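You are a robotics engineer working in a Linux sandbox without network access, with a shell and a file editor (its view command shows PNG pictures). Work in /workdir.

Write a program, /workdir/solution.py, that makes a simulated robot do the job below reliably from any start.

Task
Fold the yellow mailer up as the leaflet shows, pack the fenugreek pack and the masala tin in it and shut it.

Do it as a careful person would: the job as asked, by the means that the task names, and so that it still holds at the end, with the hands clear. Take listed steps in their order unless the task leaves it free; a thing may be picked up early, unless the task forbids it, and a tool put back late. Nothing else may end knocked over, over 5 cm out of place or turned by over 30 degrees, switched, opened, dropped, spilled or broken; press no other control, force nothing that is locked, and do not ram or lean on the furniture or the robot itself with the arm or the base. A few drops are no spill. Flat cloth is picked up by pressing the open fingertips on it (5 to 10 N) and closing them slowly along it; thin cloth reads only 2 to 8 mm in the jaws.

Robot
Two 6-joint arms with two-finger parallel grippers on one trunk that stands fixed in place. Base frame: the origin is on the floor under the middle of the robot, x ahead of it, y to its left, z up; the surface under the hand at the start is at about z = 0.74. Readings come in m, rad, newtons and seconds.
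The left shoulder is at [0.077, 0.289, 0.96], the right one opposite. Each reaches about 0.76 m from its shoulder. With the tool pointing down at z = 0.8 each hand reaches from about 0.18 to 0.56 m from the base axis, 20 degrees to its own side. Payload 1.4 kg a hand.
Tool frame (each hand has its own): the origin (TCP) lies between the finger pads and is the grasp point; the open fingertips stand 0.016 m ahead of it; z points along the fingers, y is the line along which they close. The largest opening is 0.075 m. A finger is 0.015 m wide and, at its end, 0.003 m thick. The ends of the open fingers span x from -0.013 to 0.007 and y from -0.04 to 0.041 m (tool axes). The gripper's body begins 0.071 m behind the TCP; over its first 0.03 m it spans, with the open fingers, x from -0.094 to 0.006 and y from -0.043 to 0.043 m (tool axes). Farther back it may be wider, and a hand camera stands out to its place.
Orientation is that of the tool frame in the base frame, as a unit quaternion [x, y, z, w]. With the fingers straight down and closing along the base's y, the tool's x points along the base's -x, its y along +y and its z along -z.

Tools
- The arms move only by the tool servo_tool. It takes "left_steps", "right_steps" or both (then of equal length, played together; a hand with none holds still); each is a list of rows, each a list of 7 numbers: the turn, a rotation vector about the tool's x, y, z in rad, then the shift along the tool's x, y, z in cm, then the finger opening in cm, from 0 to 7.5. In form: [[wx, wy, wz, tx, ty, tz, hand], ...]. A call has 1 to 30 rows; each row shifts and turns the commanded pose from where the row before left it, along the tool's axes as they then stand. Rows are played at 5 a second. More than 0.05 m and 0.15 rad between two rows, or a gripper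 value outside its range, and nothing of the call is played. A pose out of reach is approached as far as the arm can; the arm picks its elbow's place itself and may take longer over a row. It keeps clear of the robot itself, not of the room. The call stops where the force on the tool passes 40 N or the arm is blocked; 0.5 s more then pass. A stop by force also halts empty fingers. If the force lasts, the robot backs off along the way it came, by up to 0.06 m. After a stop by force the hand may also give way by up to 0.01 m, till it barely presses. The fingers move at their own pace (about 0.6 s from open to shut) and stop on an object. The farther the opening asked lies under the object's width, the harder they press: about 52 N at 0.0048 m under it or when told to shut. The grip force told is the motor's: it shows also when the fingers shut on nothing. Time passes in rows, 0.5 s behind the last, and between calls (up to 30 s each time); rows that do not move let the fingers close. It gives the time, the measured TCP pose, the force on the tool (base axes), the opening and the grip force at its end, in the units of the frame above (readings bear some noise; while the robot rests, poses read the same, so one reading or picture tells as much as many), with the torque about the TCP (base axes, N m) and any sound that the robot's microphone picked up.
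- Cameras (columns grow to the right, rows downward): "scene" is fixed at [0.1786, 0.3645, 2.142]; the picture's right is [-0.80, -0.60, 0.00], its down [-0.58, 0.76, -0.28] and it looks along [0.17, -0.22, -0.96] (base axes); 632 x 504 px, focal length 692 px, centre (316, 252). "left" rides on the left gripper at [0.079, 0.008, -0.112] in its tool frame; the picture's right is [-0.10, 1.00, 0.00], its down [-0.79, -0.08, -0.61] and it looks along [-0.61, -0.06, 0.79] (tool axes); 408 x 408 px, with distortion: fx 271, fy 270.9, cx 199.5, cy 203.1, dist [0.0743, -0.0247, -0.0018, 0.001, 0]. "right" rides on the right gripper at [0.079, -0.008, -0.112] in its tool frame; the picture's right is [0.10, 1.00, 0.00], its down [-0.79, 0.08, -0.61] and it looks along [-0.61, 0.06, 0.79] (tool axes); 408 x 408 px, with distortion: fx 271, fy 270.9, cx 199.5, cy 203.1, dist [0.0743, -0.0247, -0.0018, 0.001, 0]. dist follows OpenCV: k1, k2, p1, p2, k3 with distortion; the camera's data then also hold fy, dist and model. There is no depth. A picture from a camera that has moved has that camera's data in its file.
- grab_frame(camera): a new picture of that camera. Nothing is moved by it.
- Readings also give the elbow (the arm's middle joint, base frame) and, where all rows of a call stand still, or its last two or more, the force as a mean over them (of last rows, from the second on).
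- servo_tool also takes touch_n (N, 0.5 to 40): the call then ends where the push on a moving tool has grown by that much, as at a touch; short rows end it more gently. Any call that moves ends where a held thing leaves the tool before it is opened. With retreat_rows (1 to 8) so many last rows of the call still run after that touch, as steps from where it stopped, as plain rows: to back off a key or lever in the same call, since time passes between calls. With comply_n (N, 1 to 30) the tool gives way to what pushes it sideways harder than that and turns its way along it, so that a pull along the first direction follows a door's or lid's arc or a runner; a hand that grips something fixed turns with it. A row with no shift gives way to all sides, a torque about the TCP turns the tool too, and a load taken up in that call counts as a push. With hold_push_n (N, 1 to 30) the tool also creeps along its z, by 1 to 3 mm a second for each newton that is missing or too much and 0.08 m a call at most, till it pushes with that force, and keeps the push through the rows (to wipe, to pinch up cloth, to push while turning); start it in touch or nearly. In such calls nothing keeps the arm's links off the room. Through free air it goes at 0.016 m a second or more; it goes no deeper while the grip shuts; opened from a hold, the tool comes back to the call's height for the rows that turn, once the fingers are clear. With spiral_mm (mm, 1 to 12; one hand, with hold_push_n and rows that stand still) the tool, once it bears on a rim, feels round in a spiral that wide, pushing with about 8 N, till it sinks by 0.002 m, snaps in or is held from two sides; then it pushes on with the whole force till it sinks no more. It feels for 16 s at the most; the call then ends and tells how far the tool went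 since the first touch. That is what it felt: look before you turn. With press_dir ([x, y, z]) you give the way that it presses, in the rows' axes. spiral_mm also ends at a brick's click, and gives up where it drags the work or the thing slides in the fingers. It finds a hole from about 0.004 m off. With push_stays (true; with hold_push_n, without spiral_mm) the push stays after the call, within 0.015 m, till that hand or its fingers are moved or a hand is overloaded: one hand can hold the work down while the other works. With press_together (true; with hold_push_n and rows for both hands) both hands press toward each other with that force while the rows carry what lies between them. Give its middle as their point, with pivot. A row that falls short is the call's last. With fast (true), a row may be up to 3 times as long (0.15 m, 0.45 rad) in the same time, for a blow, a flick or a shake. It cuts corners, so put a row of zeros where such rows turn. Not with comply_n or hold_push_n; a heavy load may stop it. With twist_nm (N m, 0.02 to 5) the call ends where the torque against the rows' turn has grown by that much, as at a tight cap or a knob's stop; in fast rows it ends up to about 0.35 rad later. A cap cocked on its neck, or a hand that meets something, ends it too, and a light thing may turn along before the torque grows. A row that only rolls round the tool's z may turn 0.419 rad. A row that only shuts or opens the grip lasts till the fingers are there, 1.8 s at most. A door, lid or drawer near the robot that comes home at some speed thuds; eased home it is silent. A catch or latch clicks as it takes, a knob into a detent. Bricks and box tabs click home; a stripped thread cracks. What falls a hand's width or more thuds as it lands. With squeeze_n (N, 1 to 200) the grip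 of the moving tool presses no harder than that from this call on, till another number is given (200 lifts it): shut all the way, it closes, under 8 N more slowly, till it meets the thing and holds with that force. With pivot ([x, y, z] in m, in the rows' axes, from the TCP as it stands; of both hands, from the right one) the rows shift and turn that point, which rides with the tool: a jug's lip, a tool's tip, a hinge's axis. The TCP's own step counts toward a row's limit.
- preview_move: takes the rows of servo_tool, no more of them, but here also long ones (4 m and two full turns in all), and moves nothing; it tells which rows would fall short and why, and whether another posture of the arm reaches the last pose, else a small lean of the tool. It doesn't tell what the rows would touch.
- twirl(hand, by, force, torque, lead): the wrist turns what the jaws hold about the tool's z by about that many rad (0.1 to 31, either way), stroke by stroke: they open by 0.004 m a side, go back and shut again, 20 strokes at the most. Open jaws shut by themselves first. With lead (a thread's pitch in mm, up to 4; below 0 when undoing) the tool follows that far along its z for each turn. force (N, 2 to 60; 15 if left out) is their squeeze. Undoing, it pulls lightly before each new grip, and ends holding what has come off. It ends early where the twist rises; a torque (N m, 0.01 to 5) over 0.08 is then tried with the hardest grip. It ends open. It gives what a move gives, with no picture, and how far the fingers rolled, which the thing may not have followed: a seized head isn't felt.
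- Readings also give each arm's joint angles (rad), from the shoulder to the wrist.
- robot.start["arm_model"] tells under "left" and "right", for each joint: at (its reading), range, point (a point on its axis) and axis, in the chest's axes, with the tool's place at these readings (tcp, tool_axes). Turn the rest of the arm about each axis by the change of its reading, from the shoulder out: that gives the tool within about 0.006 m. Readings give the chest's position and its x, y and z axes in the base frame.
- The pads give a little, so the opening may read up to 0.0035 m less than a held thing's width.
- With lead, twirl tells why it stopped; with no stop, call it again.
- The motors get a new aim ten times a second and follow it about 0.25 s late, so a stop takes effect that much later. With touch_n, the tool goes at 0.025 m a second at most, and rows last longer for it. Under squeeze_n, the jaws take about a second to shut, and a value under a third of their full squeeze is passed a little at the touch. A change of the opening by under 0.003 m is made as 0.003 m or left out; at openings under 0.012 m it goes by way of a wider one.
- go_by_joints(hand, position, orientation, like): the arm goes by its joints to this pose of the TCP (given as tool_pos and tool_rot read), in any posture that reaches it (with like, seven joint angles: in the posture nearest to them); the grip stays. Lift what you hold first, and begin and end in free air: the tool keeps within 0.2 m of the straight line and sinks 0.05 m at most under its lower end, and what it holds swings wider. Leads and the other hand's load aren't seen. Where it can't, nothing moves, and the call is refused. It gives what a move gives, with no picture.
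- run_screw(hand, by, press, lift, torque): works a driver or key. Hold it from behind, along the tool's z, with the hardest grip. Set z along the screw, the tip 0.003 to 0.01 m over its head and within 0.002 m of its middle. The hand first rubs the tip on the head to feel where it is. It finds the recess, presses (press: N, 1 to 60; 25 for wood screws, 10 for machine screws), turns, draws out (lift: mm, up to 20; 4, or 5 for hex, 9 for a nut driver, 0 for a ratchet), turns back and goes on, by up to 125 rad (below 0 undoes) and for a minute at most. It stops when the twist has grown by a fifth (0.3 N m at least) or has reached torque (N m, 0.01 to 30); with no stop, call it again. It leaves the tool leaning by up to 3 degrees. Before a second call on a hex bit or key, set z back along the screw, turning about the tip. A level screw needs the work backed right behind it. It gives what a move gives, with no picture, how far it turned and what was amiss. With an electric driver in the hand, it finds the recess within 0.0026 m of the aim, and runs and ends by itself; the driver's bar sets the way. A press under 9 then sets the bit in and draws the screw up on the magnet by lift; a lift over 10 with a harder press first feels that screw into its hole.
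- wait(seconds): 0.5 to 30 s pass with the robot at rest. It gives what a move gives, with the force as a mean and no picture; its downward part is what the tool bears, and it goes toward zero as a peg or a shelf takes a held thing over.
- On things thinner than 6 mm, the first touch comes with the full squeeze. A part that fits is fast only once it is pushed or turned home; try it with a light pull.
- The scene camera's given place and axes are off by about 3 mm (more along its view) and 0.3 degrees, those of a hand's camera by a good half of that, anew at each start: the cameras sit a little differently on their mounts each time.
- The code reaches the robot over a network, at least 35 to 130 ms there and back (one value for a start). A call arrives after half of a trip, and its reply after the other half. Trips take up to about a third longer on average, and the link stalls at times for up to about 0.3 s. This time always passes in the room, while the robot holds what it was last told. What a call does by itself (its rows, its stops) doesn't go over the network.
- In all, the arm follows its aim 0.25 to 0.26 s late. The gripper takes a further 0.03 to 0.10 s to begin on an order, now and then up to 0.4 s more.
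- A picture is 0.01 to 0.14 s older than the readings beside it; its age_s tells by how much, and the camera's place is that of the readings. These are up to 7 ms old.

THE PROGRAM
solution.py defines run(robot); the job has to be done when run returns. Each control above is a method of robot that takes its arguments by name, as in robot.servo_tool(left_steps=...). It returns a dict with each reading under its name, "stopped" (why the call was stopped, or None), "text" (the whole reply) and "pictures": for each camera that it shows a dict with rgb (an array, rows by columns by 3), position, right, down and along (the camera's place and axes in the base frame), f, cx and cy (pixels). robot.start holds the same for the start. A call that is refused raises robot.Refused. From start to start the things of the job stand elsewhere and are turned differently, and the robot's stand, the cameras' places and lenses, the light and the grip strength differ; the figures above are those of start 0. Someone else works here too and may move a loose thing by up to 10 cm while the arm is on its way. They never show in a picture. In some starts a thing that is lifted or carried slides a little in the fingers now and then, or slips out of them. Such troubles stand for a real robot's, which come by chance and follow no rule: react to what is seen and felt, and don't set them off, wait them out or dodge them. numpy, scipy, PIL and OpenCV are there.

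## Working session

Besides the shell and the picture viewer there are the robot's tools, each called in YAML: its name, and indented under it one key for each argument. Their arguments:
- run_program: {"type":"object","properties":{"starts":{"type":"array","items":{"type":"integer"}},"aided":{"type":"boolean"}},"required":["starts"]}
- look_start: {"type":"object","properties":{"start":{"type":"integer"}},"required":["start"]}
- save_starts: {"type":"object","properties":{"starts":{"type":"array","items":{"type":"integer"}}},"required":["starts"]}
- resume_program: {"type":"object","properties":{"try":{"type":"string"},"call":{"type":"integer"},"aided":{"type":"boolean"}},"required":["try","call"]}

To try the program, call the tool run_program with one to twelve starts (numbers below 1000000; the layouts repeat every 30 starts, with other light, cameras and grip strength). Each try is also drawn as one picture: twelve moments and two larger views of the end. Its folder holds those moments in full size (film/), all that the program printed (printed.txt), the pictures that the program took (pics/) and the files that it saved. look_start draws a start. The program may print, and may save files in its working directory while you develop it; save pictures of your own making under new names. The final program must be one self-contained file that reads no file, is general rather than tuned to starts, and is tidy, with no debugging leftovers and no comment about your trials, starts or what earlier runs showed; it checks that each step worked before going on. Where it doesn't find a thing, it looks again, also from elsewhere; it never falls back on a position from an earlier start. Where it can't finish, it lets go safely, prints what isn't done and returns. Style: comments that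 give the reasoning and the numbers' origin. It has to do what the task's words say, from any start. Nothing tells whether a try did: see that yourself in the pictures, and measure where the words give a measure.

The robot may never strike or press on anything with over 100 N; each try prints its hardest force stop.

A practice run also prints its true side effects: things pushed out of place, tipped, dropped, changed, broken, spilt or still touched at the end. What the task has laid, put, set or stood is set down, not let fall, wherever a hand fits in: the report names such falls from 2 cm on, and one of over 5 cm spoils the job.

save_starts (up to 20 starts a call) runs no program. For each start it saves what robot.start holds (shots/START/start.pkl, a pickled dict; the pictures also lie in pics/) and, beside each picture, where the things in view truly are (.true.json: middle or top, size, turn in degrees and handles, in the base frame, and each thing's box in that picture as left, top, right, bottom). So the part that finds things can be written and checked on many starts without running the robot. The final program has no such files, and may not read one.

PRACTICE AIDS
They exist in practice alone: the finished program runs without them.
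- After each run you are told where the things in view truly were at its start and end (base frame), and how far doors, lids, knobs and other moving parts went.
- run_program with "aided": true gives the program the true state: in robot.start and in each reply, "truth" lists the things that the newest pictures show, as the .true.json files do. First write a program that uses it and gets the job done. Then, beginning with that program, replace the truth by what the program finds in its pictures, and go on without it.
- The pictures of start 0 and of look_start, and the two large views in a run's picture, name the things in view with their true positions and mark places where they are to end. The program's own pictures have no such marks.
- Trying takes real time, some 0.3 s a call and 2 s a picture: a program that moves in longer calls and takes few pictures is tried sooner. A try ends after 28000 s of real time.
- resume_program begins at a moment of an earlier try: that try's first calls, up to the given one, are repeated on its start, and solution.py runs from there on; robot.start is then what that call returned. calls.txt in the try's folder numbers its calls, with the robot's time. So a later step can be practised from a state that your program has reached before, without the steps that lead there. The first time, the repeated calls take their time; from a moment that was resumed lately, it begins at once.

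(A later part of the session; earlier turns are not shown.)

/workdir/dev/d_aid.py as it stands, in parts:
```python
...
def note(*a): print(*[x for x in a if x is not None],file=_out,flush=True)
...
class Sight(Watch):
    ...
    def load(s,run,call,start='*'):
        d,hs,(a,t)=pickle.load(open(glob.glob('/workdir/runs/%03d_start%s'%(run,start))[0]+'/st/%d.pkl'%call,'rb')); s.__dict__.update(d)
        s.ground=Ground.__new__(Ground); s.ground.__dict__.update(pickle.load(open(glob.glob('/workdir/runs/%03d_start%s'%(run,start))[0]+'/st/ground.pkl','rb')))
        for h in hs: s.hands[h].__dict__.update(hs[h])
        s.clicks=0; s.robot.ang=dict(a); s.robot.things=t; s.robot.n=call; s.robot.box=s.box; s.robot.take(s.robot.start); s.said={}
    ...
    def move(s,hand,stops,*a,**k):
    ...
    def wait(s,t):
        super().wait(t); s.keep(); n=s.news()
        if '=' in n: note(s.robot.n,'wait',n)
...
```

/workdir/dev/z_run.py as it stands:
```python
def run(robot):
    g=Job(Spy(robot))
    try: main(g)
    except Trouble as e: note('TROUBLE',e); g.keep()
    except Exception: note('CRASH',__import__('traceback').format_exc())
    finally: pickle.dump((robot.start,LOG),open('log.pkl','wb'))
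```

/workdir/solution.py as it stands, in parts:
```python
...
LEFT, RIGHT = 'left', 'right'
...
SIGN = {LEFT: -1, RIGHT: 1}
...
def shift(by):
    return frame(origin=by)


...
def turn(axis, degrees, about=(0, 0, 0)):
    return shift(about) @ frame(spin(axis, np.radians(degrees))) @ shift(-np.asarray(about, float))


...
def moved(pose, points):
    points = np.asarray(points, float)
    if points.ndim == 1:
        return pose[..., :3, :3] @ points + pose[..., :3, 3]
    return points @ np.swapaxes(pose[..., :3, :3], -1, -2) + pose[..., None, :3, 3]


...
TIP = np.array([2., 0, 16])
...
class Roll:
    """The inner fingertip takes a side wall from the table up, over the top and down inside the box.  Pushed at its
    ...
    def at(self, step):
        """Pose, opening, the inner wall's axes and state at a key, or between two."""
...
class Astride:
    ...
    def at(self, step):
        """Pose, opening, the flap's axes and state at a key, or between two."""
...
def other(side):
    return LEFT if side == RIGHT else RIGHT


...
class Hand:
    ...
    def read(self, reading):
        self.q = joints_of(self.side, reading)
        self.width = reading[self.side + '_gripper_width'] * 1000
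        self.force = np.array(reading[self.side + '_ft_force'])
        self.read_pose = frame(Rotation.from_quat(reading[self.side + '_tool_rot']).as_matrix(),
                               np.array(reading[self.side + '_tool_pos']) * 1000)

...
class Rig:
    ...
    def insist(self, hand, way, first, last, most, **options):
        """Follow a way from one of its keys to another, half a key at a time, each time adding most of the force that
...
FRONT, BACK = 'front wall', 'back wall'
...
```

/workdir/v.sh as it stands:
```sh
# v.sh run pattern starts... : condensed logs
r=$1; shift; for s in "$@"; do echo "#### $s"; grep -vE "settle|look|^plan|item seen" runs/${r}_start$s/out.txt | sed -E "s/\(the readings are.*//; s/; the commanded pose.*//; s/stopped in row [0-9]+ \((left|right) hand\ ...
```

View /workdir/v/a.png

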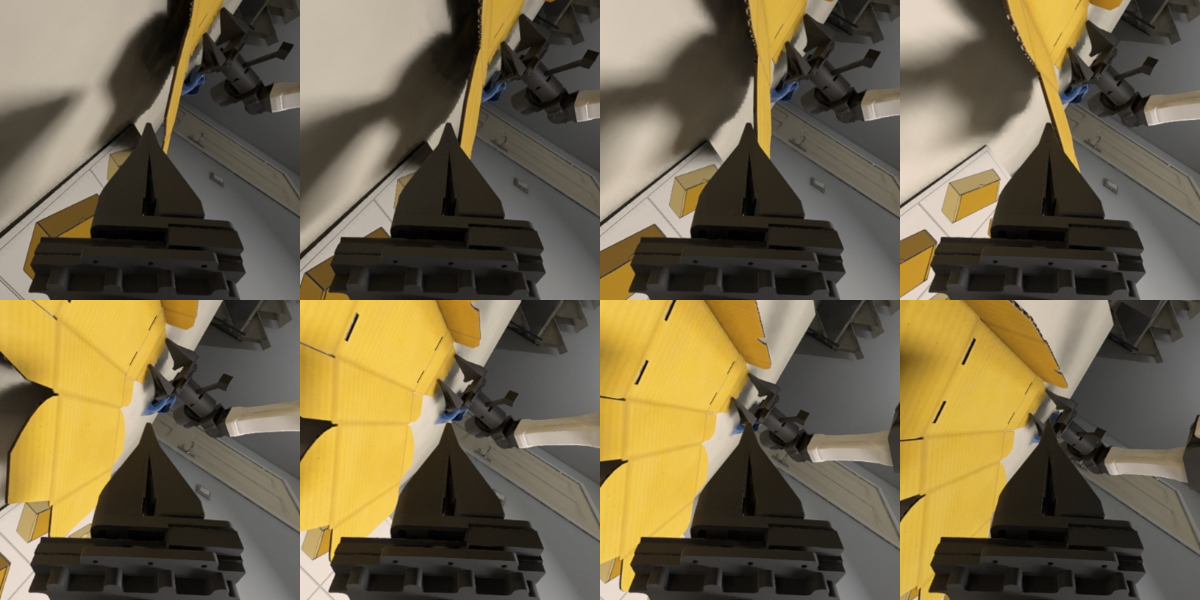

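```bash
cd /workdir; for s in 35; do echo "#### $s"; awk '/wall not locked 0/{p=1} p' runs/092_start$s/out.txt | grep -v settle | sed -E "s/\(the readings are.*//; s/; the commanded pose.*//" | cut -c1-140 | head -150; done
```

```text
#### 35
-- right wall not locked 0
drag [388.4 199.2 -95.9] [420. 200. -75.]
263 l 45 -70 40 F 0 0 2 w44 
264 l 44 -69 38 F 0 -1 2 w3 
265 l 62 -17 40 F -2 -3 1 w3 B(1 33 20) tilt1 BW=70
266 l 50 -82 90 F -1 1 -2 w44 B(6 -1 -1)
270 == t=655 [419.4 197.8 -75.6] q89 B(4 0 -0) 
plan 0.43 right room 5 [-86 -72 78 h178 l-30,-3] [191 -20 60 h-118 l33,-38]
273 l -68 -75 41 F -2 1 2 w44 
274 l -69 -71 40 F -0 -1 12 w3 B(4 -3 -0) FW=87 RFE=83 LOW=43
nudge ('flap', (68, 265)) [68 188 169 h63 l65,-20]
278 r 67 188 178 F 3 -8 1 w0 B(4 -3 0)
279 r 76 96 184 F -1 5 -2 w0 B(4 -3 0) tilt2 FW=88 LFE=84 LOW=40 BW=86 L=2
280 r 76 96 185 F -0 6 -2 w0 B(4 -3 0) tilt2
281 r 112 163 164 F -2 7 -1 w0 B(4 -3 0) FW=87 LFE=82 BW=79 L=0
284 r 112 -19 97 F 2 -3 1 w25 B(4 -1 -0) RFE=90 ROW=90 RWT=5 RIW=4 RBE=90
285 r 113 -16 91 F 4 -3 2 w41 B(4 -1 -0) RWT=9 RIW=7
286 r 113 -13 86 F 5 -3 2 w55 B(4 -1 -0) RWT=14 RIW=12
287 r 105 -15 78 F 4 -3 4 w58 B(4 -1 -0) RWT=31 RBE=92
288 r 99 -15 71 F 4 -2 4 w61 B(4 -1 -0) RWT=47 RBE=93
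289 r 98 -14 69 F 4 -2 3 w55 B(4 -1 -0) RWT=55
290 r 94 -14 66 F 2 -2 4 w49 B(4 -1 -0) RWT=64 RIW=13 RBE=96
291 r 94 -15 64 F 2 -1 4 w42 B(4 -1 -0) ROW=88 RWT=73
292 r 94 -15 63 F 2 -2 6 w39 B(4 -1 -0) RWT=75 RIW=15 RBE=94
293 r 90 -15 60 F 2 -3 7 w36 B(4 -1 -0) ROW=90 RWT=71 RIW=30 RBE=99
294 r 95 -19 39 F 1 -2 3 w33 B(4 -1 -0) ROW=88 RWT=67 RIW=78 RBE=89
295 r 96 -18 30 F 1 -3 2 w36 B(4 -1 -0) BW=81 RIW=89
296 r 103 -14 23 F 2 -5 2 w37 B(4 -1 -0) RWT=65 RIW=100
297 r 104 -5 25 F -1 0 3 w16 ROW=90 RWT=62 RIW=117
298 r 101 -4 24 F -1 0 4 w9 
299 r 103 -6 14 F 0 -3 15 w10 
300 r 103 -6 13 F 1 -2 17 w9 
301 r 100 -44 75 F -2 4 -0 w29 B(4 -1 -0) RFE=86 ROW=60 RWT=40 RIW=71 RBE=83
302 r 99 -11 81 F -1 0 2 w0 B(4 -1 -0) ROW=51 RBE=81
304 r 96 -9 71 F -1 -1 5 w0 B(4 -1 -0) RIW=75
305 r 94 -10 69 F -3 -1 12 w0 B(4 -1 -0) ROW=54 RBE=87
306 !! ['stopped in row 3 (right hand): the arm was blocked
307 r 86 -9 70 F 0 0 1 w0 B(4 -1 -0) ROW=60 RIW=76 RBE=98
TROUBLE the right arm was stopped: stopped in row 3 (right hand): the arm was blocked
308 r 88 -39 101 F -2 4 1 w0 B(4 -1 -0) ROW=52 RIW=70 RBE=81
309 l -91 -64 81 F 1 0 -2 w23 B(4 -1 -0) FW=81 RFE=80
314 == t=746 [412.4 195.5 -75.8] q89 B(4 2 -0) BW=83 
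-- left wall not locked 0
drag [412.4 195.5 -75.8] [440. 200. -85.]
318 l 27 -73 35 F 0 -0 2 w44 B(4 -0 -0)
319 l 27 -70 34 F 1 -1 5 w2 B(4 -2 -1)
320 l 20 -52 36 F 2 0 -1 w2 B(7 19 -9) FW=83
321 l 34 -78 84 F -1 0 -1 w44 B(5 -6 -0) FW=81
325 == t=771 [433.7 198.  -85. ] q91 B(4 1 -0) !RWT~48/40
plan 0.65 left room 9 [59 -70 75 h3 l45,-2] [-198 -28 49 h-67 l-37,-31]
328 r 37 -74 42 F 3 -3 2 w44 B(4 2 -0)
329 r 43 -67 38 F 2 -4 12 w3 B(4 -3 -1) FW=87 RFE=84 ROW=49 BW=80
332 l -110 -30 93 F -2 2 0 w25 B(4 -1 -1) LFE=90 LOW=90 LWT=6 LBE=90 LIW=5
333 l -113 -28 86 F -3 0 3 w41 B(4 -1 -1) LWT=10 LIW=8
334 l -108 -27 84 F -4 -1 4 w55 B(4 -1 -1) LWT=18 LIW=13
335 l -101 -26 77 F -3 3 2 w61 B(4 -1 -1) LWT=36 LBE=92
336 l -95 -27 69 F -1 0 4 w61 B(4 -1 -1) LWT=51 LBE=94
337 l -95 -26 66 F -1 2 2 w55 B(4 -1 -1) LWT=60
338 l -95 -27 63 F -1 2 3 w47 B(4 -1 -1) LOW=87 LWT=72 LBE=90
339 l -96 -27 60 F -0 1 4 w42 B(4 -1 -1) LOW=84 LWT=77 LBE=88 LIW=20
340 l -95 -27 58 F 0 0 5 w39 B(4 -1 -1) LWT=74 LIW=29
341 l -96 -25 50 F 1 -3 6 w36 B(4 -1 -1) LOW=86 LWT=64 LIW=61
342 l -95 -24 44 F 0 -3 3 w33 B(4 -1 -1) LWT=71 LIW=67
343 l -94 -18 36 F 0 -4 3 w36 B(4 -1 -1) LOW=88 LIW=76
344 l -99 -13 27 F -0 -3 3 w36 B(4 -1 -1) LWT=69 LIW=91
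345 l -105 -10 27 F -0 -4 15 w15 B(5 -1 -1) LOW=90 LWT=67 LBE=90 LIW=113
346 l -101 -10 26 F 0 -1 7 w9 B(5 -1 -1)
347 l -100 -14 22 F -1 1 14 w9 B(5 -1 -1)
348 l -100 -14 21 F -1 -1 20 w9 B(5 -1 -1)
349 l -97 -43 86 F -1 2 1 w29 LFE=85 LOW=52 LWT=41 LBE=81 LIW=67
350 l -98 -14 78 F 1 0 2 w0 
353 l -93 -8 69 F 1 -3 8 w0 LWT=43 LBE=83 LIW=74
354 l -88 -10 66 F 1 -1 13 w0 LOW=56 LBE=92
355 l -80 -12 62 F 2 1 15 w0 LFE=87 LOW=64 LBE=109
356 l -79 -12 61 F 2 2 13 w0 LBE=111
357 l -79 -12 61 F 2 1 14 w0 
358 l -95 -9 90 F 0 -1 -2 w0 LFE=85 LOW=52 LWT=41 LBE=83 LIW=67
359 r 65 -75 75 F -4 3 -1 w44 B(27 -6 5) FW=81 RFE=78 LFE=82 ROW=40 RBE=79
364 == t=844 [425.5 173.7 -79.3] q88 B(4 0 -1) BW=84 !RWT~53/40 !RIW~58/70
-- right wall not locked 1
plan 0.36 right room 5 [-59 -70 75 h177 l-45,-2] [160 -20 46 h-111 l23,-38]
367 l -32 -75 42 F -1 2 2 w44 
368 l -36 -71 40 F 1 -1 12 w3 FW=86 RFE=82 LFE=84 LBE=81
371 r 121 -19 63 F 4 -5 3 w37 RFE=85 ROW=55 RIW=73 RBE=84
372 r 117 -17 64 F 6 -7 7 w37 ROW=58 RBE=89
373 r 108 -11 64 F 8 -7 11 w37 ROW=62 RBE=83
374 r 78 -10 73 F 6 -6 10 w37 B(-5 2 3) RFE=90 ROW=90 RIW=70 RBE=92
375 r 79 -9 73 F 6 -6 12 w37 B(-5 2 3)
376 r 78 -10 71 F 5 -8 13 w37 B(-5 2 3)
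377 r 78 -9 70 F 4 -8 13 w37 B(-5 2 3)
378 r 96 -25 25 F -1 -0 1 w34 B(-5 1 3) RWT=58 LOW=50 RIW=106 RBE=89
379 r 98 -29 27 F 1 -3 1 w34 B(-4 0 3) RIW=110
380 r 96 -26 34 F 2 -2 -0 w31 B(-4 0 3) RIW=106
381 r 94 -18 42 F 2 -4 1 w29 B(-4 0 3) ROW=89 RWT=56 RIW=103
382 r 92 -6 35 F 3 -4 1 w31 B(-4 0 3)
383 r 93 -2 30 F 4 -4 2 w35 B(-4 0 3) RWT=59 RIW=108
384 r 98 -1 23 F -2 1 1 w15 B(-5 1 3) ROW=90 RWT=60 RIW=119
385 r 95 -1 21 F -2 2 2 w9 B(-4 0 3)
386 r 97 -4 15 F -4 2 14 w9 B(-4 0 3)
387 !! ['stopped in row 6 (right hand): the arm was blocked
388 r 93 -2 18 F 1 -0 0 w9 B(-4 0 3) RWT=62 RIW=118
TROUBLE the right arm was stopped: stopped in row 6 (right hand): the arm was blocked
389 r 88 -31 50 F -3 4 -1 w29 ROW=87 RWT=50 RIW=92
390 l -70 -65 74 F 2 -0 -2 w23 FW=83 LFE=82
395 == t=904 [402.3 183.5 -81.8] q90 FW=81 RFE=80 RWT=39 RIW=71 !RBE~77/89 !ROW~50/87 !RWT~46/39
-- left wall not locked 1
drag [402.3 183.5 -81.8] [400. 200. -95.]
399 l 28 -72 35 F 1 -1 1 w44 ROW=52 RBE=81
400 l 28 -69 35 F 0 -1 4 w2 B(4 -1 -1) BW=82
401 l -9 -78 36 F 3 2 -2 w2 B(-18 -7 -14)
402 l 33 -78 85 F -1 -0 -1 w44 B(0 -7 0)
406 == t=933 [390.8 203.5 -94.6] q87  !RWT~48/39 !RIW~63/71
plan 0.57 left room 9 [59 -71 75 h3 l45,-2] [-152 -28 52 h-73 l-25,-31]
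410 r 36 -71 43 F 3 -2 1 w46 B(5 3 -0) ROW=50
411 r 41 -66 34 F 1 -1 12 w3 B(5 -2 -1) FW=88 RFE=85 LFE=85 BW=80
414 l -112 -29 61 F -2 1 2 w40 B(5 -0 -1) LFE=87 LOW=68 LWT=45 LBE=110
415 l -103 -27 61 F -3 2 2 w37 B(5 -0 -1) LOW=72 LBE=117
416 l -96 -27 60 F -4 -0 4 w38 B(5 -0 -1) LOW=78 RBE=85 LBE=130
417 l -92 -27 58 F -5 -0 5 w37 B(5 -0 -1) LFE=89 LOW=83 LWT=35 RBE=88 LBE=139 LIW=77
418 l -92 -27 59 F -5 -1 6 w36 B(5 -0 -1) LLW=-2
419 l -92 -27 60 F -5 -1 8 w36 B(5 -0 -1)
420 l -91 -26 60 F -5 -4 9 w36 B(5 -0 -1) LLW=-3
421 l -91 -27 58 F -6 -13 26 w36 B(5 1 -1)
422 l -87 -7 59 F -2 -9 24 w35 B(12 15 -4) FW=85 RFE=82 LOW=85 LWT=24 LIW=88
423 l -86 -9 56 F -3 -12 29 w33 B(12 15 -4) LOW=87 LWT=7 LBE=137 LIW=104
424 l -85 -9 55 F -4 -14 32 w31 B(12 15 -4) LOW=89 LWT=-9 LIW=119
425 !! ['stopped in row 2 (left hand): the force on the tool passed its limit at 45 N 
426 l -88 0 62 F 1 -1 2 w31 B(12 20 -4) LOW=86 LWT=25 RBE=84 LBE=89 LIW=91 LLW=-1
TROUBLE the left arm was stopped: stopped in row 2 (left hand): the force on the tool passed its limit at 45 N 
427 l -92 -26 96 F 1 2 0 w51 B(11 19 -4) LFE=82 LOW=52 LWT=16 LBE=83 LIW=69
428 r 73 -55 63 F -4 1 -1 w23 B(11 21 -2) FW=81 RFE=80 ROW=45 RBE=81
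433 == t=985 [406.  196.2 -97.1] q87 B(4 3 0) BW=84 L=-1 !LWT~40/16 !LIW~48/68 !RWT~49/39
-- right wall not locked 2
drag [406.  196.2 -97.1] [420. 200. -75.]
437 l 31 -82 35 F 0 -0 2 w44 
438 l 32 -76 35 F 0 0 4 w3 B(4 -5 -0)
439 l 52 -48 36 F -1 -3 1 w3 B(3 5 21) BW=81
440 l 35 -91 83 F -2 -0 -1 w44 B(6 -10 -2)
444 == t=1012 [409.6 194.9 -76.3] q86 B(4 1 -1) !LWT~30/16 !LIW~55/68 !RIW~63/70
plan 0.03 right room 5 [-71 -72 78 h178 l-30,-3] [156 -20 49 h-111 l23,-38]
447 l -52 -85 35 F -1 0 1 w44 
448 l -53 -81 34 F 2 -2 13 w3 B(5 -15 0) FW=89 RFE=85 LFE=86 LOW=50 BW=79
450 look r [ 2.1 13.4  2.5] q65 of 124
451 r 122 -18 63 F 6 -6 6 w40 B(5 -8 2) ROW=56 RWT=41 RIW=73 RBE=85
452 r 114 -15 66 F 7 -8 9 w37 B(4 -8 2) RFE=87 ROW=64 RIW=71 RBE=82
453 r 86 -13 73 F 6 -7 11 w37 B(2 -7 3) RFE=90 ROW=90 RBE=92
454 r 86 -13 72 F 7 -9 13 w37 B(2 -7 3)
455 r 85 -13 72 F 7 -10 14 w37 B(1 -6 3)
456 r 85 -13 70 F 7 -9 15 w37 B(1 -6 3)
457 r 84 -12 70 F 5 -9 13 w37 B(1 -6 3)
```

```bash
cd /workdir; awk '/not packed 0/{p=1} p' runs/092_start38/out.txt | cut -c1-140 | head -40; for s in 32 33 34 37 38 40 41; do echo "## $s"; grep -E "^--|TROUBLE" runs/092_start$s/out.txt | grep -vE " 0$|lift_lid|raise_front|tip" | cut -c1-110 | tr '\n' ';'; echo; done
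```

```text
-- fenugreek pack not packed 0
 item seen scene [-3.2  2.6  7. ]
drag [379.2 160.4 -87.3] [ 400.  160. -115.]
406 look l [-0.2 -1.1  1.3] q51 of 104
414 == t=929 [ 398.1  160.3 -114.5] q85  
drag [ 398.1  160.3 -114.5] [ 420.  120. -135.]
425 == t=950 [ 425.4  122.2 -134.8] q87  
plan 0.91 right room 6 [0 -8 45 h8 l24,3]
TROUBLE the fenugreek pack is out of reach
430 == t=954 [ 425.3  122.2 -134.7] q87  
-- fenugreek pack not packed 1
 item seen scene [-0.  5.  1.]
drag [ 425.3  122.2 -134.7] [ 420.   40. -135.]
437 l 33 -9 39 F 1 -5 -0 w2 B(58 53 -1) FW=90
442 == t=975 [ 421.7   42.3 -134.8] q83  
plan 0.85 right room 3 [0 -8 45 h-0 l12,-0]
TROUBLE the fenugreek pack is out of reach
447 == t=980 [ 421.7   42.3 -134.8] q83  
-- fenugreek pack not packed 2
 item seen scene [-0.  5.  1.]
TROUBLE no way to get at it
453 == t=985 [ 421.8   42.3 -134.8] q84  
-- fenugreek pack not packed 3
 item seen scene [-0.  5.  1.]
TROUBLE no way to get at it
459 == t=990 [ 421.8   42.3 -134.8] q83  
-- fenugreek pack not packed 4
 item seen scene [-0.  5.  1.]
TROUBLE no way to get at it
465 == t=995 [ 421.8   42.3 -134.7] q83  
-- fenugreek pack not packed 5
 item seen scene [-0.  5.  1.]
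TROUBLE no way to get at it
471 == t=1000 [ 421.8   42.3 -134.8] q83  
TROUBLE fenugreek pack not packed
## 32
-- front wall not lifted 1;-- lid not lifted 1;-- back wall not up 1;TROUBLE the right arm was stopped: stopped in row 2 (right hand): the force on the tool passed its limit at 40;-- right wing not folded 1;
## 33
-- right wing not folded 1;
## 34
-- front wall not lifted 1;-- back wall not up 1;-- right front ear not in 1;-- right wing not folded 1;
## 37
-- front wall not lifted 1;-- right front ear not in 1;TROUBLE the right arm was stopped: stopped in row 2 (right hand): the force on the tool passed its limit at 40;-- right wall not locked 1;TROUBLE the right arm was stopped: stopped in row 3 (right hand): the force on the tool passed its limit at 40;-- left wall not locked 1;TROUBLE the left arm was stopped: stopped in row 4 (left hand): the force on the tool passed its limit at 41 N;-- right wall not locked 2;-- left wall not locked 2;-- left wall not locked 3;TROUBLE the left arm was stopped: stopped in row 2 (left hand): the force on the tool passed its limit at 40 N;TROUBLE left wall not locked;
## 38
-- front wall not lifted 1;-- lid not lifted 1;-- back wall not up 1;TROUBLE the fenugreek pack is out of reach;-- fenugreek pack not packed 1;TROUBLE the fenugreek pack is out of reach;-- fenugreek pack not packed 2;TROUBLE no way to get at it;-- fenugreek pack not packed 3;TROUBLE no way to get at it;-- fenugreek pack not packed 4;TROUBLE no way to get at it;-- fenugreek pack not packed 5;TROUBLE no way to get at it;TROUBLE fenugreek pack not packed;
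## 40
TROUBLE the jaws got no hold;-- back wall not lifted 1;-- front wall not lifted 1;TROUBLE the right arm does not reach there;-- lid not lifted 1;-- left wall not lifted 1;TROUBLE the right arm does not reach there;-- right wall not locked 1;-- left wall not locked 1;-- left wall not locked 2;TROUBLE the left arm was stopped: stopped in row 4 (left hand): the force on the tool passed its limit at 40 N;-- left wall not locked 3;TROUBLE left wall not locked;
## 41
-- front wall not lifted 1;-- right wing not folded 1;-- right wing not folded 2;
```

```bash
cd /workdir; for s in 32 33 37 40; do echo "#### $s"; awk '/wall not locked 0/{p=1} /not locked [123]|not packed/{p=0} p' runs/092_start$s/out.txt | grep -vE "settle|drag|==" | sed -E "s/\(the readings are.*//; s/; the commanded pose.*//; s/B\([^)]*\)//" | awk '/^plan/{q=1} /^--/{q=0; print} q' | grep -vE " w(44|3|0) *$" | cut -c1-100 ; done | cut -d' ' -f2- | head -230
```

```text
32
right wall not locked 0
0.48 right room 8 [-86 -73 78 h178 l-30,-3] [190 -28 61 h-113 l37,-31]
l -71 -70 37 F 1 -3 10 w3 LOW=41 LFE=84 BW=70 FW=88 RFE=84
('flap', (68, 265)) [68 169 175 h-0 l65,-20]
look r [ 1.7 -1.1 -0.6] q57 of 36
r 71 71 192 F -0 4 -1 w0  LBE=86 BW=90 L=3 RBE=86
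r 112 145 166 F -2 7 -1 w0  LBE=83 BW=86 RBE=82
r 111 -27 97 F 3 -3 1 w25 ROW=90 RBE=90 RFE=90 RIW=4 RWT=5
r 112 -24 92 F 3 -3 2 w42 RIW=7 RWT=9
r 109 -25 85 F 4 -3 3 w55 RIW=13 RWT=17
r 100 -24 78 F 3 -4 2 w58 RWT=36
r 97 -24 72 F 3 -4 4 w61 RWT=49
r 94 -24 68 F 2 -3 3 w56 RWT=59
r 94 -24 64 F 1 -2 4 w48 ROW=87 RWT=74
r 99 -24 61 F 2 -2 4 w42 ROW=80 RBE=88 RIW=11 RWT=89
r 96 -24 61 F 2 -3 5 w39 RBE=91
r 89 -23 60 F 2 -4 6 w37 ROW=89 RBE=103
r 90 -22 59 F 1 -5 9 w34 ROW=90 RBE=105 RIW=35 RWT=77
r 99 -22 24 F 2 -4 3 w34 RBE=90 RIW=63 RWT=98
r 97 -18 23 F 1 -4 2 w36 RIW=69 RWT=93
!! ['stopped in row 3 (right hand): the held thing left the tool
r 98 -15 25 F 0 -1 1 w27 RIW=95 RWT=75
r 100 -13 21 F -2 2 2 w9 RIW=104 RWT=77
r 101 -15 19 F -0 -2 16 w9 
r 102 -16 18 F 2 -4 19 w9 
!! ['stopped in row 2 (right hand): the force on the tool passed its limit at 40 N 
r 103 -22 8 F 0 1 1 w26 RIW=102
the right arm was stopped: stopped in row 2 (right hand): the force on the tool passed its l
r 103 -42 43 F -3 3 -1 w46 
l -95 -57 79 F 0 0 -1 w23 
left wall not locked 0
1.28 left room 9 [74 -65 76 h3 l45,-2] [-197 -20 52 h-67 l-37,-31]
r 49 -67 43 F 2 -2 1 w45 
r 52 -65 40 F 0 0 14 w3 FW=86
('left wing', (-134, 195)) [-134 58 134 h0 l-0,-10]
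l -136 53 131 F 0 -1 2 w0  RIW=100
l -136 79 127 F -0 -5 -1 w0  BW=84 LLW=-8 L=-5
l -136 64 178 F -0 -0 -1 w0  LLW=-1 L=-2
l -111 -22 95 F -3 1 -0 w25 LOW=90 LWT=4 LBE=90 LIW=3 LFE=90
l -113 -20 88 F -3 2 0 w41 LWT=8 LIW=6
l -108 -18 85 F -2 -1 4 w55 LWT=16 LIW=13
l -100 -17 79 F -3 2 2 w58 LWT=32
l -98 -16 69 F -2 2 2 w61 LWT=48
l -97 -17 65 F -1 2 3 w53 LWT=59
l -102 -17 60 F -2 3 1 w47 LOW=82 LWT=82
l -100 -16 59 F -1 3 2 w41 LWT=89 LIW=11
l -98 -17 58 F -1 3 3 w38 
l -88 -16 54 F -1 -6 10 w36 LOW=90 LWT=86 LBE=106 LIW=17
l -92 -15 43 F 1 -3 3 w33 LOW=87 LBE=89 LIW=49
l -92 -13 34 F 0 -3 3 w36 LWT=98
l -95 -8 27 F 0 -2 3 w36 LOW=89 LIW=59
l -102 -1 28 F -0 -8 13 w15 LWT=69 LIW=111
l -99 -1 26 F 0 -3 9 w9 LWT=73 LIW=107
!! ['heard: click, click']
l -100 -4 16 F 1 -0 15 w10 LWT=81 LIW=100
l -98 -29 87 F -1 2 -0 w30 
l -97 -15 64 F 0 -1 6 w0 LIW=98
l -99 -19 61 F 1 0 17 w0 LWT=88 LIW=91
!! ['heard: click, click']
r 80 -71 76 F -2 3 0 w44  FW=89 RIW=94 RWT=85
33
right wall not locked 0
-0.09 right room 5 [-86 -77 76 h178 l-30,-3] [192 -20 60 h-118 l33,-38]
l -71 -68 39 F -1 -3 9 w3  LOW=43 LFE=84 RFE=84 ROW=43 FW=88
('flap', (68, 265)) [68 152 184 h-83 l65,-20]
r 69 68 194 F 0 6 -1 w0  LBE=85 BW=89 RBE=85 L=2
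r 112 129 186 F 0 6 -1 w0  LBE=81 BW=86
r 111 -22 96 F 3 -3 1 w25  LBE=80 RFE=90 RIW=4 RWT=6 ROW=90 RBE=90
r 112 -18 92 F 1 -3 1 w41  RIW=8 RWT=10
r 113 -16 83 F 3 -4 3 w56  RIW=12 RWT=15
r 104 -16 78 F 4 -2 2 w58  RWT=34
r 98 -15 70 F 3 -3 4 w58  RWT=50
r 97 -15 68 F 1 -3 3 w54  RWT=57
r 93 -15 66 F 2 -2 4 w48  RWT=66
r 92 -15 64 F 1 -2 4 w42  RWT=73
r 93 -16 61 F 1 -1 4 w39  RWT=79
r 94 -16 56 F 2 -3 6 w36  RIW=18 RWT=90 ROW=88
r 92 -15 47 F 0 -3 4 w34  RIW=38 RWT=92
r 96 -15 32 F 1 -3 3 w37  LOW=42 RIW=57
r 100 -12 24 F 1 -4 2 w37  RIW=68
r 102 -2 27 F -2 0 2 w15  RIW=113 RWT=67 ROW=90
r 99 -1 25 F -1 0 2 w9 
!! ['heard: click, click']
r 100 -5 18 F 0 -1 14 w9  LBE=82 RIW=100 RWT=80
r 94 -44 80 F -2 4 -0 w30 
r 99 -16 64 F 1 -1 16 w0 RIW=93 RWT=87
left wall not locked 0
0.87 left room 10 [74 -63 76 h3 l45,-2] [-196 -28 52 h-67 l-37,-31]
r 48 -66 44 F -0 1 13 w2 tilt2
('left wing', (-134, 195)) [-134 54 134 h0 l-0,-10]
l -135 51 133 F -1 0 1 w0 tilt2 LBE=83
l -136 73 127 F -0 -6 -1 w0 LLW=-4 L=-3
l -135 59 179 F 0 -1 -1 w0 LLW=-1 L=-1
l -112 -29 95 F -2 1 2 w25 LIW=5 LWT=6 LOW=90 LBE=90 LFE=90
l -113 -26 89 F -3 0 2 w41 LIW=9 LWT=11
l -108 -26 84 F -4 0 4 w55 LIW=13 LWT=21
l -101 -26 76 F -2 1 4 w58 LWT=37
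l -97 -26 69 F -1 -3 3 w61 LWT=53
l -95 -25 65 F 0 -2 3 w53 LWT=63
l -96 -26 61 F -1 -1 1 w49 LWT=77 LOW=86
l -99 -26 58 F -1 -3 2 w43 LIW=11 LWT=91 LOW=80
l -97 -26 58 F -2 -3 3 w38 LIW=14
l -96 -25 57 F -3 -5 9 w37 LIW=38 LWT=77
l -91 -25 41 F -1 -2 2 w34 LIW=44 LWT=92 LOW=88
l -93 -24 38 F -3 -5 6 w34 LIW=46 LWT=98
l -98 -17 27 F -1 -3 4 w34 LIW=63
l -104 -14 28 F 1 -6 14 w15 LIW=108 LWT=72 LOW=90
l -101 -13 27 F 1 -2 7 w9 
!! ['heard: click, click']
l -101 -14 16 F -1 -1 15 w9 LIW=99 LWT=81
l -96 -40 87 F 0 2 -0 w29 tilt2 BW=89
l -100 -12 79 F 0 0 2 w0 tilt2
l -98 -13 66 F -1 1 13 w0 LIW=96 LWT=83
l -98 -14 64 F -1 -2 19 w0 LIW=88 LWT=92
l -97 -6 94 F -1 -0 -2 w0 tilt1
r 76 -71 81 F -2 3 0 w44  RIW=90 RWT=90
37
right wall not locked 0
0.40 right room 8 [-86 -73 78 h178 l-30,-3] [190 -28 62 h-113 l37,-31]
l -72 -73 36 F 0 -2 10 w2 FW=86 RFE=83 LFE=82 LOW=41
('flap', (68, 265)) [68 168 177 h-0 l65,-20]
r 74 70 185 F 0 6 -1 w0 tilt1 BW=89 LOW=39 RBE=85 LBE=85 L=3
r 74 70 186 F -1 6 -1 w0 tilt1
r 113 144 162 F -2 8 -1 w0 BW=86 RBE=82 LBE=80
r 113 -26 94 F 2 -4 1 w25 RFE=90 ROW=90 RWT=5 RBE=90 RIW=4
r 114 -24 88 F 3 -3 2 w41 RWT=9 RIW=7
r 109 -24 85 F 4 -4 2 w55 RWT=18 RIW=13
r 100 -24 78 F 4 -3 2 w59 RWT=36
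r 95 -25 71 F 3 -3 4 w60 RWT=50
r 93 -24 68 F 2 -3 4 w54 RWT=58
r 91 -25 66 F 2 -2 3 w47 RWT=65
r 91 -24 64 F 2 -3 4 w44 RWT=71
r 91 -25 60 F 1 -2 4 w38 RWT=80
r 91 -25 56 F 2 -4 4 w36 RWT=91
r 92 -24 50 F 3 -4 5 w32 RWT=98 RIW=28
r 94 -21 34 F 2 -4 3 w36 RIW=49
r 98 -16 25 F 3 -4 2 w36 RIW=61
r 103 -10 28 F 1 -0 3 w15 RWT=69 RIW=111
r 101 -10 26 F -2 3 4 w9 
r 100 -13 22 F 0 -0 18 w9 
r 101 -14 21 F 2 -4 19 w9 
!! ['stopped in row 2 (right hand): the force on the tool passed its limit at 40 N 
r 104 -21 5 F 1 -0 3 w29 RWT=70 RIW=104
the right arm was stopped: stopped in row 2 (right hand): the force on the tool passed its l
r 101 -39 42 F -4 2 -1 w49 ROW=87 RWT=67 RIW=80
l -92 -66 77 F 1 -1 -2 w23  LFE=80 RIW=78
left wall not locked 0
0.77 left room 9 [59 -71 75 h3 l45,-2] [-199 -28 48 h-67 l-37,-31]
r 39 -65 39 F -0 -2 12 w2  FW=86 RFE=83 BW=82 LFE=81
l -112 -32 94 F -4 1 -0 w25 LFE=90 LOW=90 LWT=6 LBE=90 LIW=5
l -115 -29 88 F -5 1 0 w41 LWT=10 LIW=8
l -110 -28 84 F -6 0 1 w56 LWT=19 LIW=13
l -101 -28 76 F -4 2 2 w59 LWT=37 LBE=92
l -95 -28 67 F -2 2 2 w59 LWT=55 LBE=93
l -98 -28 62 F -1 2 2 w53 LOW=87 LWT=70 LBE=89
l -99 -28 61 F -3 0 4 w48 LOW=83 LWT=79
l -98 -28 60 F -2 -0 3 w43 LIW=18
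l -95 -27 59 F -2 -0 5 w38 LWT=76 LIW=26
l -96 -25 53 F -0 0 4 w37 LOW=85 LWT=65 LIW=56
l -95 -15 49 F -0 1 2 w34 LIW=64
l -96 -13 37 F 1 -1 4 w34 LOW=88 LWT=77 LIW=71
l -98 -10 29 F 1 -0 5 w34 LIW=81
l -106 -8 25 F 2 -8 14 w15 LOW=90 LWT=70 LIW=110
l -104 -7 24 F 1 -6 10 w9 
l -104 -12 15 F -0 1 14 w9 
l -105 -12 15 F -1 2 15 w9 
l -99 -40 88 F 0 2 0 w29 LFE=84 LOW=52 LWT=43 LBE=81 LIW=64
l -95 -14 68 F -0 -3 9 w0 LWT=45 LIW=71
l -96 -16 65 F 1 -2 17 w0 LWT=43 LIW=74
l -93 -18 62 F 2 -1 20 w0 LOW=55 LWT=41 LBE=88 LIW=76
l -89 -18 62 F 2 0 19 w0 LOW=60 LBE=98
l -86 -19 60 F 2 1 17 w0 LFE=86 LOW=63 LBE=105
l -90 -6 92 F 1 0 -1 w0 LFE=84 LOW=51 LBE=83 LIW=65
r 61 -78 77 F -4 -0 -0 w43  FW=82 RFE=80 ROW=44 LFE=81
40
right wall not locked 0
0.19 right room 7 [-86 -73 78 h178 l-30,-3] [191 -28 61 h-113 l37,-31]
l -69 -70 41 F -0 -2 12 w3  LOW=42 LFE=85 FW=89 BW=70 RFE=86
('flap', (68, 265)) [68 155 182 h-74 l72,-10]
the right arm does not reach there
l -93 -61 83 F -0 -1 -1 w23  LFE=81 FW=82
left wall not locked 0
0.04 left room 9 [86 -71 78 h2 l30,-3] [-195 -28 55 h-67 l-37,-31]
r 65 -71 42 F 3 -3 1 w45 RFE=80
r 68 -66 40 F -1 -4 14 w3 FW=86 RFE=82
('flap', (-68, 265)) [-68 156 183 h0 l-63,-10]
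l -71 64 198 F -2 4 -1 w0 tilt1 LBE=84 BW=88 L=3
l -71 64 199 F -0 5 -1 w0 tilt1
l -115 145 203 F 2 -6 0 w0 BW=85
l -110 -29 96 F -2 0 2 w25 LIW=5 LWT=6 LOW=90 LFE=90 LBE=90
l -112 -27 88 F -3 1 2 w41 LIW=8 LWT=10
l -108 -27 84 F -3 -0 4 w55 LIW=13 LWT=18
l -99 -26 78 F -1 -0 3 w58 LWT=35
l -95 -25 70 F -0 0 4 w61 LWT=49
l -99 -25 63 F 0 0 1 w53 LWT=73 LOW=83 LBE=88
l -99 -25 62 F -0 0 -0 w47 LWT=82 LOW=80 LFE=88
l -96 -25 60 F -0 -2 3 w44 LWT=85 LBE=93
l -94 -26 59 F -1 -4 7 w39 LIW=15 LWT=83 LOW=83 LBE=96
l -88 -26 57 F -1 -6 10 w37 LIW=18 LWT=81 LOW=90 LFE=90 LBE=111
l -90 -24 52 F -1 -8 16 w34 LIW=66 LWT=52 LFE=100 LBE=106
l -102 -24 27 F 1 -3 3 w34 LIW=68 LWT=94 LFE=89 LBE=89
l -101 -18 24 F 1 -4 3 w37 
l -105 -13 24 F 1 -4 14 w16 LIW=111 LWT=69
l -101 -13 23 F 1 -1 5 w9 ROW=42
l -101 -15 21 F 0 -3 21 w9 
l -101 -18 18 F -1 -3 23 w9 
l -96 -39 89 F 0 1 0 w29 LIW=64 LWT=51 LOW=52 LFE=84 LBE=83
l -96 -12 66 F -0 -2 8 w0 LIW=67
l -92 -13 65 F 0 -0 11 w0 LOW=54 LBE=90
l -87 -14 63 F 0 2 16 w0 LWT=49 LOW=61 LFE=92 LBE=102
l -86 -16 61 F 1 2 16 w0 LIW=70 LWT=47
l -91 -4 96 F -0 0 -1 w0 LIW=65 LOW=51 LFE=84 LBE=83 L=1
r 86 -70 82 F -3 3 1 w44  LFE=81 FW=81 RFE=76
```

```bash
cd /workdir; for s in 35 37 40; do echo "#### $s"; grep -A14 -E "wall not locked 0" runs/092_start$s/out.txt | grep -E "^--|==|plan|look|nudge" | cut -c1-100; grep -B1 -E "wall not locked 0" runs/092_start$s/out.txt | cut -c1-60; done; grep -n "grab_frame" runs/092_start37/calls.txt | awk -F'[: ]' '$2>300 && $2<380 {printf "%s ",$2}'; echo;  grep -n "grab_frame" runs/092_start35/calls.txt | awk -F'[: ]' '$2>265 && $2<340 {printf "%s ",$2}'; echo; grep -n "grab_frame" runs/092_start40/calls.txt | awk -F'[: ]' '$2>300 && $2<380 {printf "%s ",$2}'; echo; grep -nE "^3[0-9][0-9] l .*w25" runs/092_start37/out.txt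 runs/092_start40/out.txt
```

```text
#### 35
-- right wall not locked 0
270 == t=655 [419.4 197.8 -75.6] q89 B(4 0 -0) 
plan 0.43 right room 5 [-86 -72 78 h178 l-30,-3] [191 -20 60 h-118 l33,-38]
nudge ('flap', (68, 265)) [68 188 169 h63 l65,-20]
--
-- left wall not locked 0
325 == t=771 [433.7 198.  -85. ] q91 B(4 1 -0) !RWT~48/40
plan 0.65 left room 9 [59 -70 75 h3 l45,-2] [-198 -28 49 h-67 l-37,-31]
259 == t=630 [388.4 199.2 -95.9] q88  
-- right wall not locked 0
--
314 == t=746 [412.4 195.5 -75.8] q89 B(4 2 -0) BW=83 
-- left wall not locked 0
#### 37
-- right wall not locked 0
254 == t=598 [422.9 195.5 -76.3] q89  
plan 0.40 right room 8 [-86 -73 78 h178 l-30,-3] [190 -28 62 h-113 l37,-31]
nudge ('flap', (68, 265)) [68 168 177 h-0 l65,-20]
--
-- left wall not locked 0
303 == t=694 [ 395.3  198.  -104.9] q86  
plan 0.77 left room 9 [59 -71 75 h3 l45,-2] [-199 -28 48 h-67 l-37,-31]
243 == t=574 [406.7 189.7 -95.9] q90  
-- right wall not locked 0
--
292 == t=672 [408.1 197.8 -82. ] q86 FW=82 RFE=81 LFE=78 RWT
-- left wall not locked 0
#### 40
-- right wall not locked 0
352 == t=777 [441.3 159.6 -84.8] q89  
plan 0.19 right room 7 [-86 -73 78 h178 l-30,-3] [191 -28 61 h-113 l37,-31]
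nudge ('flap', (68, 265)) [68 155 182 h-74 l72,-10]
--
-- left wall not locked 0
plan 0.04 left room 9 [86 -71 78 h2 l30,-3] [-195 -28 55 h-67 l-37,-31]
nudge ('flap', (-68, 265)) [-68 156 183 h0 l-63,-10]
341 == t=754 [410.8 190.2 -97.9] q86  
-- right wall not locked 0
--
365 == t=803 [435.5 160.1 -84. ] q87 ROW=44 
-- left wall not locked 0
301 302 303 305 309 342 343 344 347 354 355 356 358 362 
268 269 270 272 277 283 312 313 314 317 323 324 325 327 331 
301 316 317 318 320 324 339 340 341 344 350 351 352 354 358 363 364 365 367 371 377 
runs/092_start37/out.txt:151:310 l -112 -32 94 F -4 1 -0 w25 LFE=90 LOW=90 LWT=6 LBE=90 LIW=5
runs/092_start40/out.txt:164:378 l -110 -29 96 F -2 0 2 w25 LIW=5 LWT=6 LOW=90 LFE=90 LBE=90
```

```bash
cd /workdir; cat > dev/x.py <<'E'
exec(open('/workdir/dev/x_main.py').read())
CASES={(37,309):(LEFT,-8,-31),(40,377):(LEFT,-8,-31),(35,283):(RIGHT,0,-38),(35,331):(LEFT,-8,-31)}
def case(g,run=92):
    for (s,c),v in CASES.items():
        t=float(open('/workdir/runs/%03d_start%d/calls.txt'%(run,s)).read().split('\n')[c-1].split()[1])
        if abs(t-g.robot.start['t'])<.3: g.load(run,c,s); return v
def resumed(g):
    side,along,ahead=case(g); g.loud=True; s=SIGN[side]
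    hand=g.hands[other(next(iter(g.holds)))]
    Roll.OVER[5:]=[(90,75,14,18,26,8,20),(90,92,12,6,28,0,20),(90,90,18,20,16,6,20),(90,90,40,28,2,3,14),(90,90,66,44,-8,0,4),(90,70,110,44,-4,0,0),(90,90,90,44,-24,0,0)]
    roll=Roll(Roll.OVER,side,{**g.angles,BACK:88,'lid':9},along,-90,ahead)
    def say(w): note('   ',w,' '.join('%.1f'%g.robot.ang[n] for n in roll.names+[BACK,FRONT]),'w%.1f'%hand.width,'lean %.0f'%np.degrees(np.arcsin(-s*g.at(hand)[0,2])),g.clicks)
    g.move(hand, [roll.at(step)[:2] for step in np.arange(0, 2.1, 0.2)], step=12, hold=0, squeeze_n=200)
    g.insist(hand,roll,2,6,20,squeeze_n=35); say('k6')
    for p in (6,12,18):
        g.move(hand,[(*roll.at(6)[:2],-p*Z-3*s*X)],hold=4,squeeze_n=35); say('press%d'%p)
    g.wait(2); g.move(hand,[roll.at(6)[:2]],hold=0)
    g.insist(hand,roll,6,9,20,squeeze_n=35); say('k9')
    with suppress(Slip): g.move(hand,[roll.at(step)[:2] for step in (9.25,9.5,9.75)]+[(roll.at(10)[0],0)],hold=6,squeeze_n=28)
    say('squeezed')
    base=roll.at(10)[0]
    with suppress(Slip): g.move(hand,[(base,0,-12*Z)],hold=2,squeeze_n=28)
    say('pressed')
    for lean in (6,12,18,24):
        with suppress(Slip): g.move(hand,[(turn(Y,-s*lean,moved(base,TIP)+15*Z)@base,0,-12*Z)],hold=2,swing=.04,squeeze_n=28)
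        say('lean%d'%lean)
    with suppress(Slip): g.move(hand,[(base,0,-12*Z)],hold=2,swing=.04,squeeze_n=12)
    say('back')
    g.move(hand,[base]*2+[(base,hand.width+20)]*4+[base@shift(-75*Z)],hold=0,squeeze_n=200); say('end')
E
cat src/a_*.py src/b_*.py src/c_*.py src/d_*.py dev/d_aid.py src/e_*.py dev/z_run.py dev/x.py > solution.py
```

```text
(no output)
```

resume_program:
  try: "092_start37"
  call: 309
  aided: true

```text
start 37: the program ran to its end; ended at 759 s after 28 calls; force stops 1, the hardest at 40 N; side effects: spice mailer front is still touched; picture: runs/094_start37/film.png
truly, at the start (base frame, m): yellow mailer middle [0.386, 0.103, 0.742], turned -111.0 degrees; fenugreek pack middle [0.363, -0.203, 0.758], turned 52.0 degrees; yellow mailer inside top [0.39, 0.102, 0.743], turned -111.0 degrees; masala tin middle [0.437, -0.261, 0.758], turned 52.0 degrees; yellow mailer front wall middle [0.299, 0.136, 0.742], turned to -0.0 degrees (shut 90.0, open 0.0); yellow mailer right front ear middle [0.255, 0.017, 0.742], turned to -0.0 degrees (shut 90.0, open 0.0); yellow mailer right outer wall middle [0.338, -0.023, 0.742], turned to -0.0 degrees (shut 90.0, open 0.0); yellow mailer back wall middle [0.473, 0.07, 0.742], turned to -0.0 degrees (shut 90.0, open 0.0); yellow mailer left front ear middle [0.345, 0.255, 0.742], turned to -0.0 degrees (shut 90.0, open 0.0); yellow mailer right wall top middle [0.325, -0.056, 0.742], turned to 0.0 degrees (shut 90.0, open 0.0); yellow mailer left outer wall middle [0.434, 0.229, 0.742], turned to -0.0 degrees (shut 90.0, open 0.0); yellow mailer right back ear middle [0.426, -0.049, 0.742], turned to -0.0 degrees (shut 90.0, open 0.0); yellow mailer right inner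 wall middle [0.313, -0.088, 0.742], turned to 0.0 degrees (shut 90.0, open 0.0); yellow mailer left wall top middle [0.446, 0.262, 0.742], turned to 0.0 degrees (shut 90.0, open 0.0); yellow mailer left back ear middle [0.517, 0.19, 0.742], turned to 0.0 degrees (shut 90.0, open 0.0); yellow mailer left inner wall middle [0.458, 0.294, 0.742], turned to 0.0 degrees (shut 90.0, open 0.0)
truly, at the end (base frame, m): yellow mailer middle [0.389, 0.199, 0.742], turned -106.0 degrees; fenugreek pack middle [0.37, -0.207, 0.758], turned 50.0 degrees; yellow mailer inside top [0.393, 0.198, 0.743], turned -106.0 degrees; masala tin middle [0.442, -0.266, 0.758], turned 50.0 degrees; yellow mailer front wall middle [0.328, 0.216, 0.773], turned to 86.6 degrees (shut 90.0, open 0.0); yellow mailer left wall top middle [0.416, 0.296, 0.805], turned to 83.0 degrees (shut 90.0, open 0.0); yellow mailer right front ear middle [0.327, 0.11, 0.773], turned to 83.7 degrees (shut 90.0, open 0.0); yellow mailer left front ear middle [0.382, 0.305, 0.773], turned to 89.5 degrees (shut 90.0, open 0.0); yellow mailer left inner wall middle [0.415, 0.292, 0.774], turned to 96.3 degrees (shut 90.0, open 0.0); yellow mailer left outer wall middle [0.417, 0.299, 0.773], turned to 89.6 degrees (shut 90.0, open 0.0); yellow mailer right inner wall middle [0.359, 0.089, 0.805], turned to 61.9 degrees (shut 90.0, open 0.0); yellow mailer right outer wall middle [0.356, 0.079, 0.765], turned to 48.2 degrees (shut 90.0, open 0.0); yellow mailer left back ear middle [0.451, 0.286, 0.773], turned to 89.5 degrees (shut 90.0, open 0.0); yellow mailer left lid wing middle [0.485, 0.292, 0.865], turned to -0.0 degrees (shut 90.0, open 0.0); yellow mailer right back ear middle [0.396, 0.091, 0.773],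 turned to 84.2 degrees (shut 90.0, open 0.0); yellow mailer right wall top middle [0.351, 0.06, 0.792], turned to 52.1 degrees (shut 90.0, open 0.0)
truly, parts that move: yellow mailer front wall turns from 90 (shut) to 0 (open) degrees: -0 at the start, -0 to 140.1 on the way, 86.6 at the end; yellow mailer right front ear turns from 90 (shut) to 0 (open) degrees: -0 at the start, -7.9 to 137.9 on the way, 83.7 at the end; yellow mailer right outer wall turns from 90 (shut) to 0 (open) degrees: -0 at the start, -0.1 to 90.4 on the way, 48.2 at the end; yellow mailer back wall turns from 90 (shut) to 0 (open) degrees: -0 at the start, -0 to 147.5 on the way, 87 at the end; yellow mailer left front ear turns from 90 (shut) to 0 (open) degrees: -0 at the start, -7.9 to 134.9 on the way, 89.5 at the end; yellow mailer right wall top turns from 90 (shut) to 0 (open) degrees: 0 at the start, -0.3 to 98.7 on the way, 52.1 at the end; yellow mailer left outer wall turns from 90 (shut) to 0 (open) degrees: -0 at the start, -0 to 90.6 on the way, 89.6 at the end; yellow mailer right back ear turns from 90 (shut) to 0 (open) degrees: -0 at the start, -25.9 to 140.6 on the way, 84.2 at the end
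```

```bash
cd /workdir; cat runs/094_start37/out.txt | sed -E "s/\(the readings are.*//; s/; the commanded pose.*//; s/B\([^)]*\)//" | cut -c1-120
```

```text
310 l -112 -33 93 F -5 1 -1 w25 FW=86 RFE=83 ROW=48 BW=82 LFE=90 RWT=52 LOW=90 RBE=81 RIW=62 LWT=6 LBE=90 LIW=5
311 l -115 -29 88 F -5 1 0 w41 LWT=10 LIW=8
312 l -110 -28 83 F -6 1 -0 w56 LWT=19 LIW=13
313 l -102 -27 76 F -5 2 2 w59 LWT=38 LBE=92
314 l -96 -28 67 F -4 1 2 w59 LWT=54
315 l -96 -28 63 F -3 1 2 w50 LOW=89 LWT=66
316 l -98 -28 61 F -2 1 2 w38 LOW=83 LWT=78 LBE=88
317 l -100 -28 59 F 3 -3 5 w28 LOW=86 LBE=93 LIW=18
318 l -102 -26 62 F 3 -3 6 w17 LOW=90 LBE=99 LIW=12
    k6 90.1 77.7 11.6 81.8 86.1 w17.0 lean 23 0
319 l -99 -28 59 F -6 1 10 w17 LFE=93
    press6 90.5 78.1 11.4 81.8 86.2 w17.0 lean 23 0
320 l -101 -30 57 F -4 2 12 w17 
    press12 90.5 78.6 12.1 81.8 86.2 w17.0 lean 23 0
321 l -101 -32 54 F -4 3 17 w17 LIW=14
    press18 90.6 78.8 13.5 81.8 86.2 w17.4 lean 23 0
323 l -101 -26 63 F -1 -1 1 w17 LFE=90 LIW=11
324 l -100 -25 63 F -3 0 4 w26 LWT=74 LBE=93
325 l -98 -23 59 F -4 2 3 w36 LWT=83 LIW=16
326 l -91 -22 53 F -3 2 3 w36 LWT=89 LIW=21
327 l -90 -22 47 F -1 2 3 w34 LWT=92 LIW=32
328 l -92 -20 33 F -0 -1 4 w34 LWT=96 LBE=91 LIW=49
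329 l -96 -17 23 F -1 0 4 w31 BW=86 RBE=83 LWT=98 LIW=60
    k9 90.0 98.3 60.2 86.1 86.3 w31.3 lean -8 0
330 l -102 -16 22 F 1 -8 10 w9 LWT=69 LIW=111
    squeezed 90.4 69.4 110.6 86.1 86.2 w9.3 lean -3 0
331 l -103 -20 18 F -3 -1 21 w9 
    pressed 90.4 69.5 110.5 86.1 86.2 w9.3 lean -3 0
332 l -102 -20 19 F -6 1 19 w12 LWT=78 LIW=102
    lean6 90.4 78.0 102.3 86.1 86.3 w12.1 lean -7 0
333 !! ['heard: click, click']
333 l -104 -19 18 F -5 -3 23 w16 LWT=81 LIW=100
    lean12 90.4 80.9 99.5 86.1 86.3 w16.4 lean -12 2
334 l -105 -19 17 F -5 -1 21 w21 
    lean18 90.4 81.7 98.7 86.1 86.4 w21.1 lean -18 2
335 l -106 -18 17 F -4 -4 21 w26 
    lean24 90.4 81.7 98.7 86.1 86.4 w26.4 lean -23 2
336 l -102 -39 3 F -1 2 5 w10 LWT=84 LIW=96
    back 90.4 83.9 96.5 87.0 86.5 w9.9 lean -4 2
337 l -101 -41 89 F 1 3 0 w30 
    end 89.6 83.0 96.3 87.0 86.6 w29.8 lean -4 2
```

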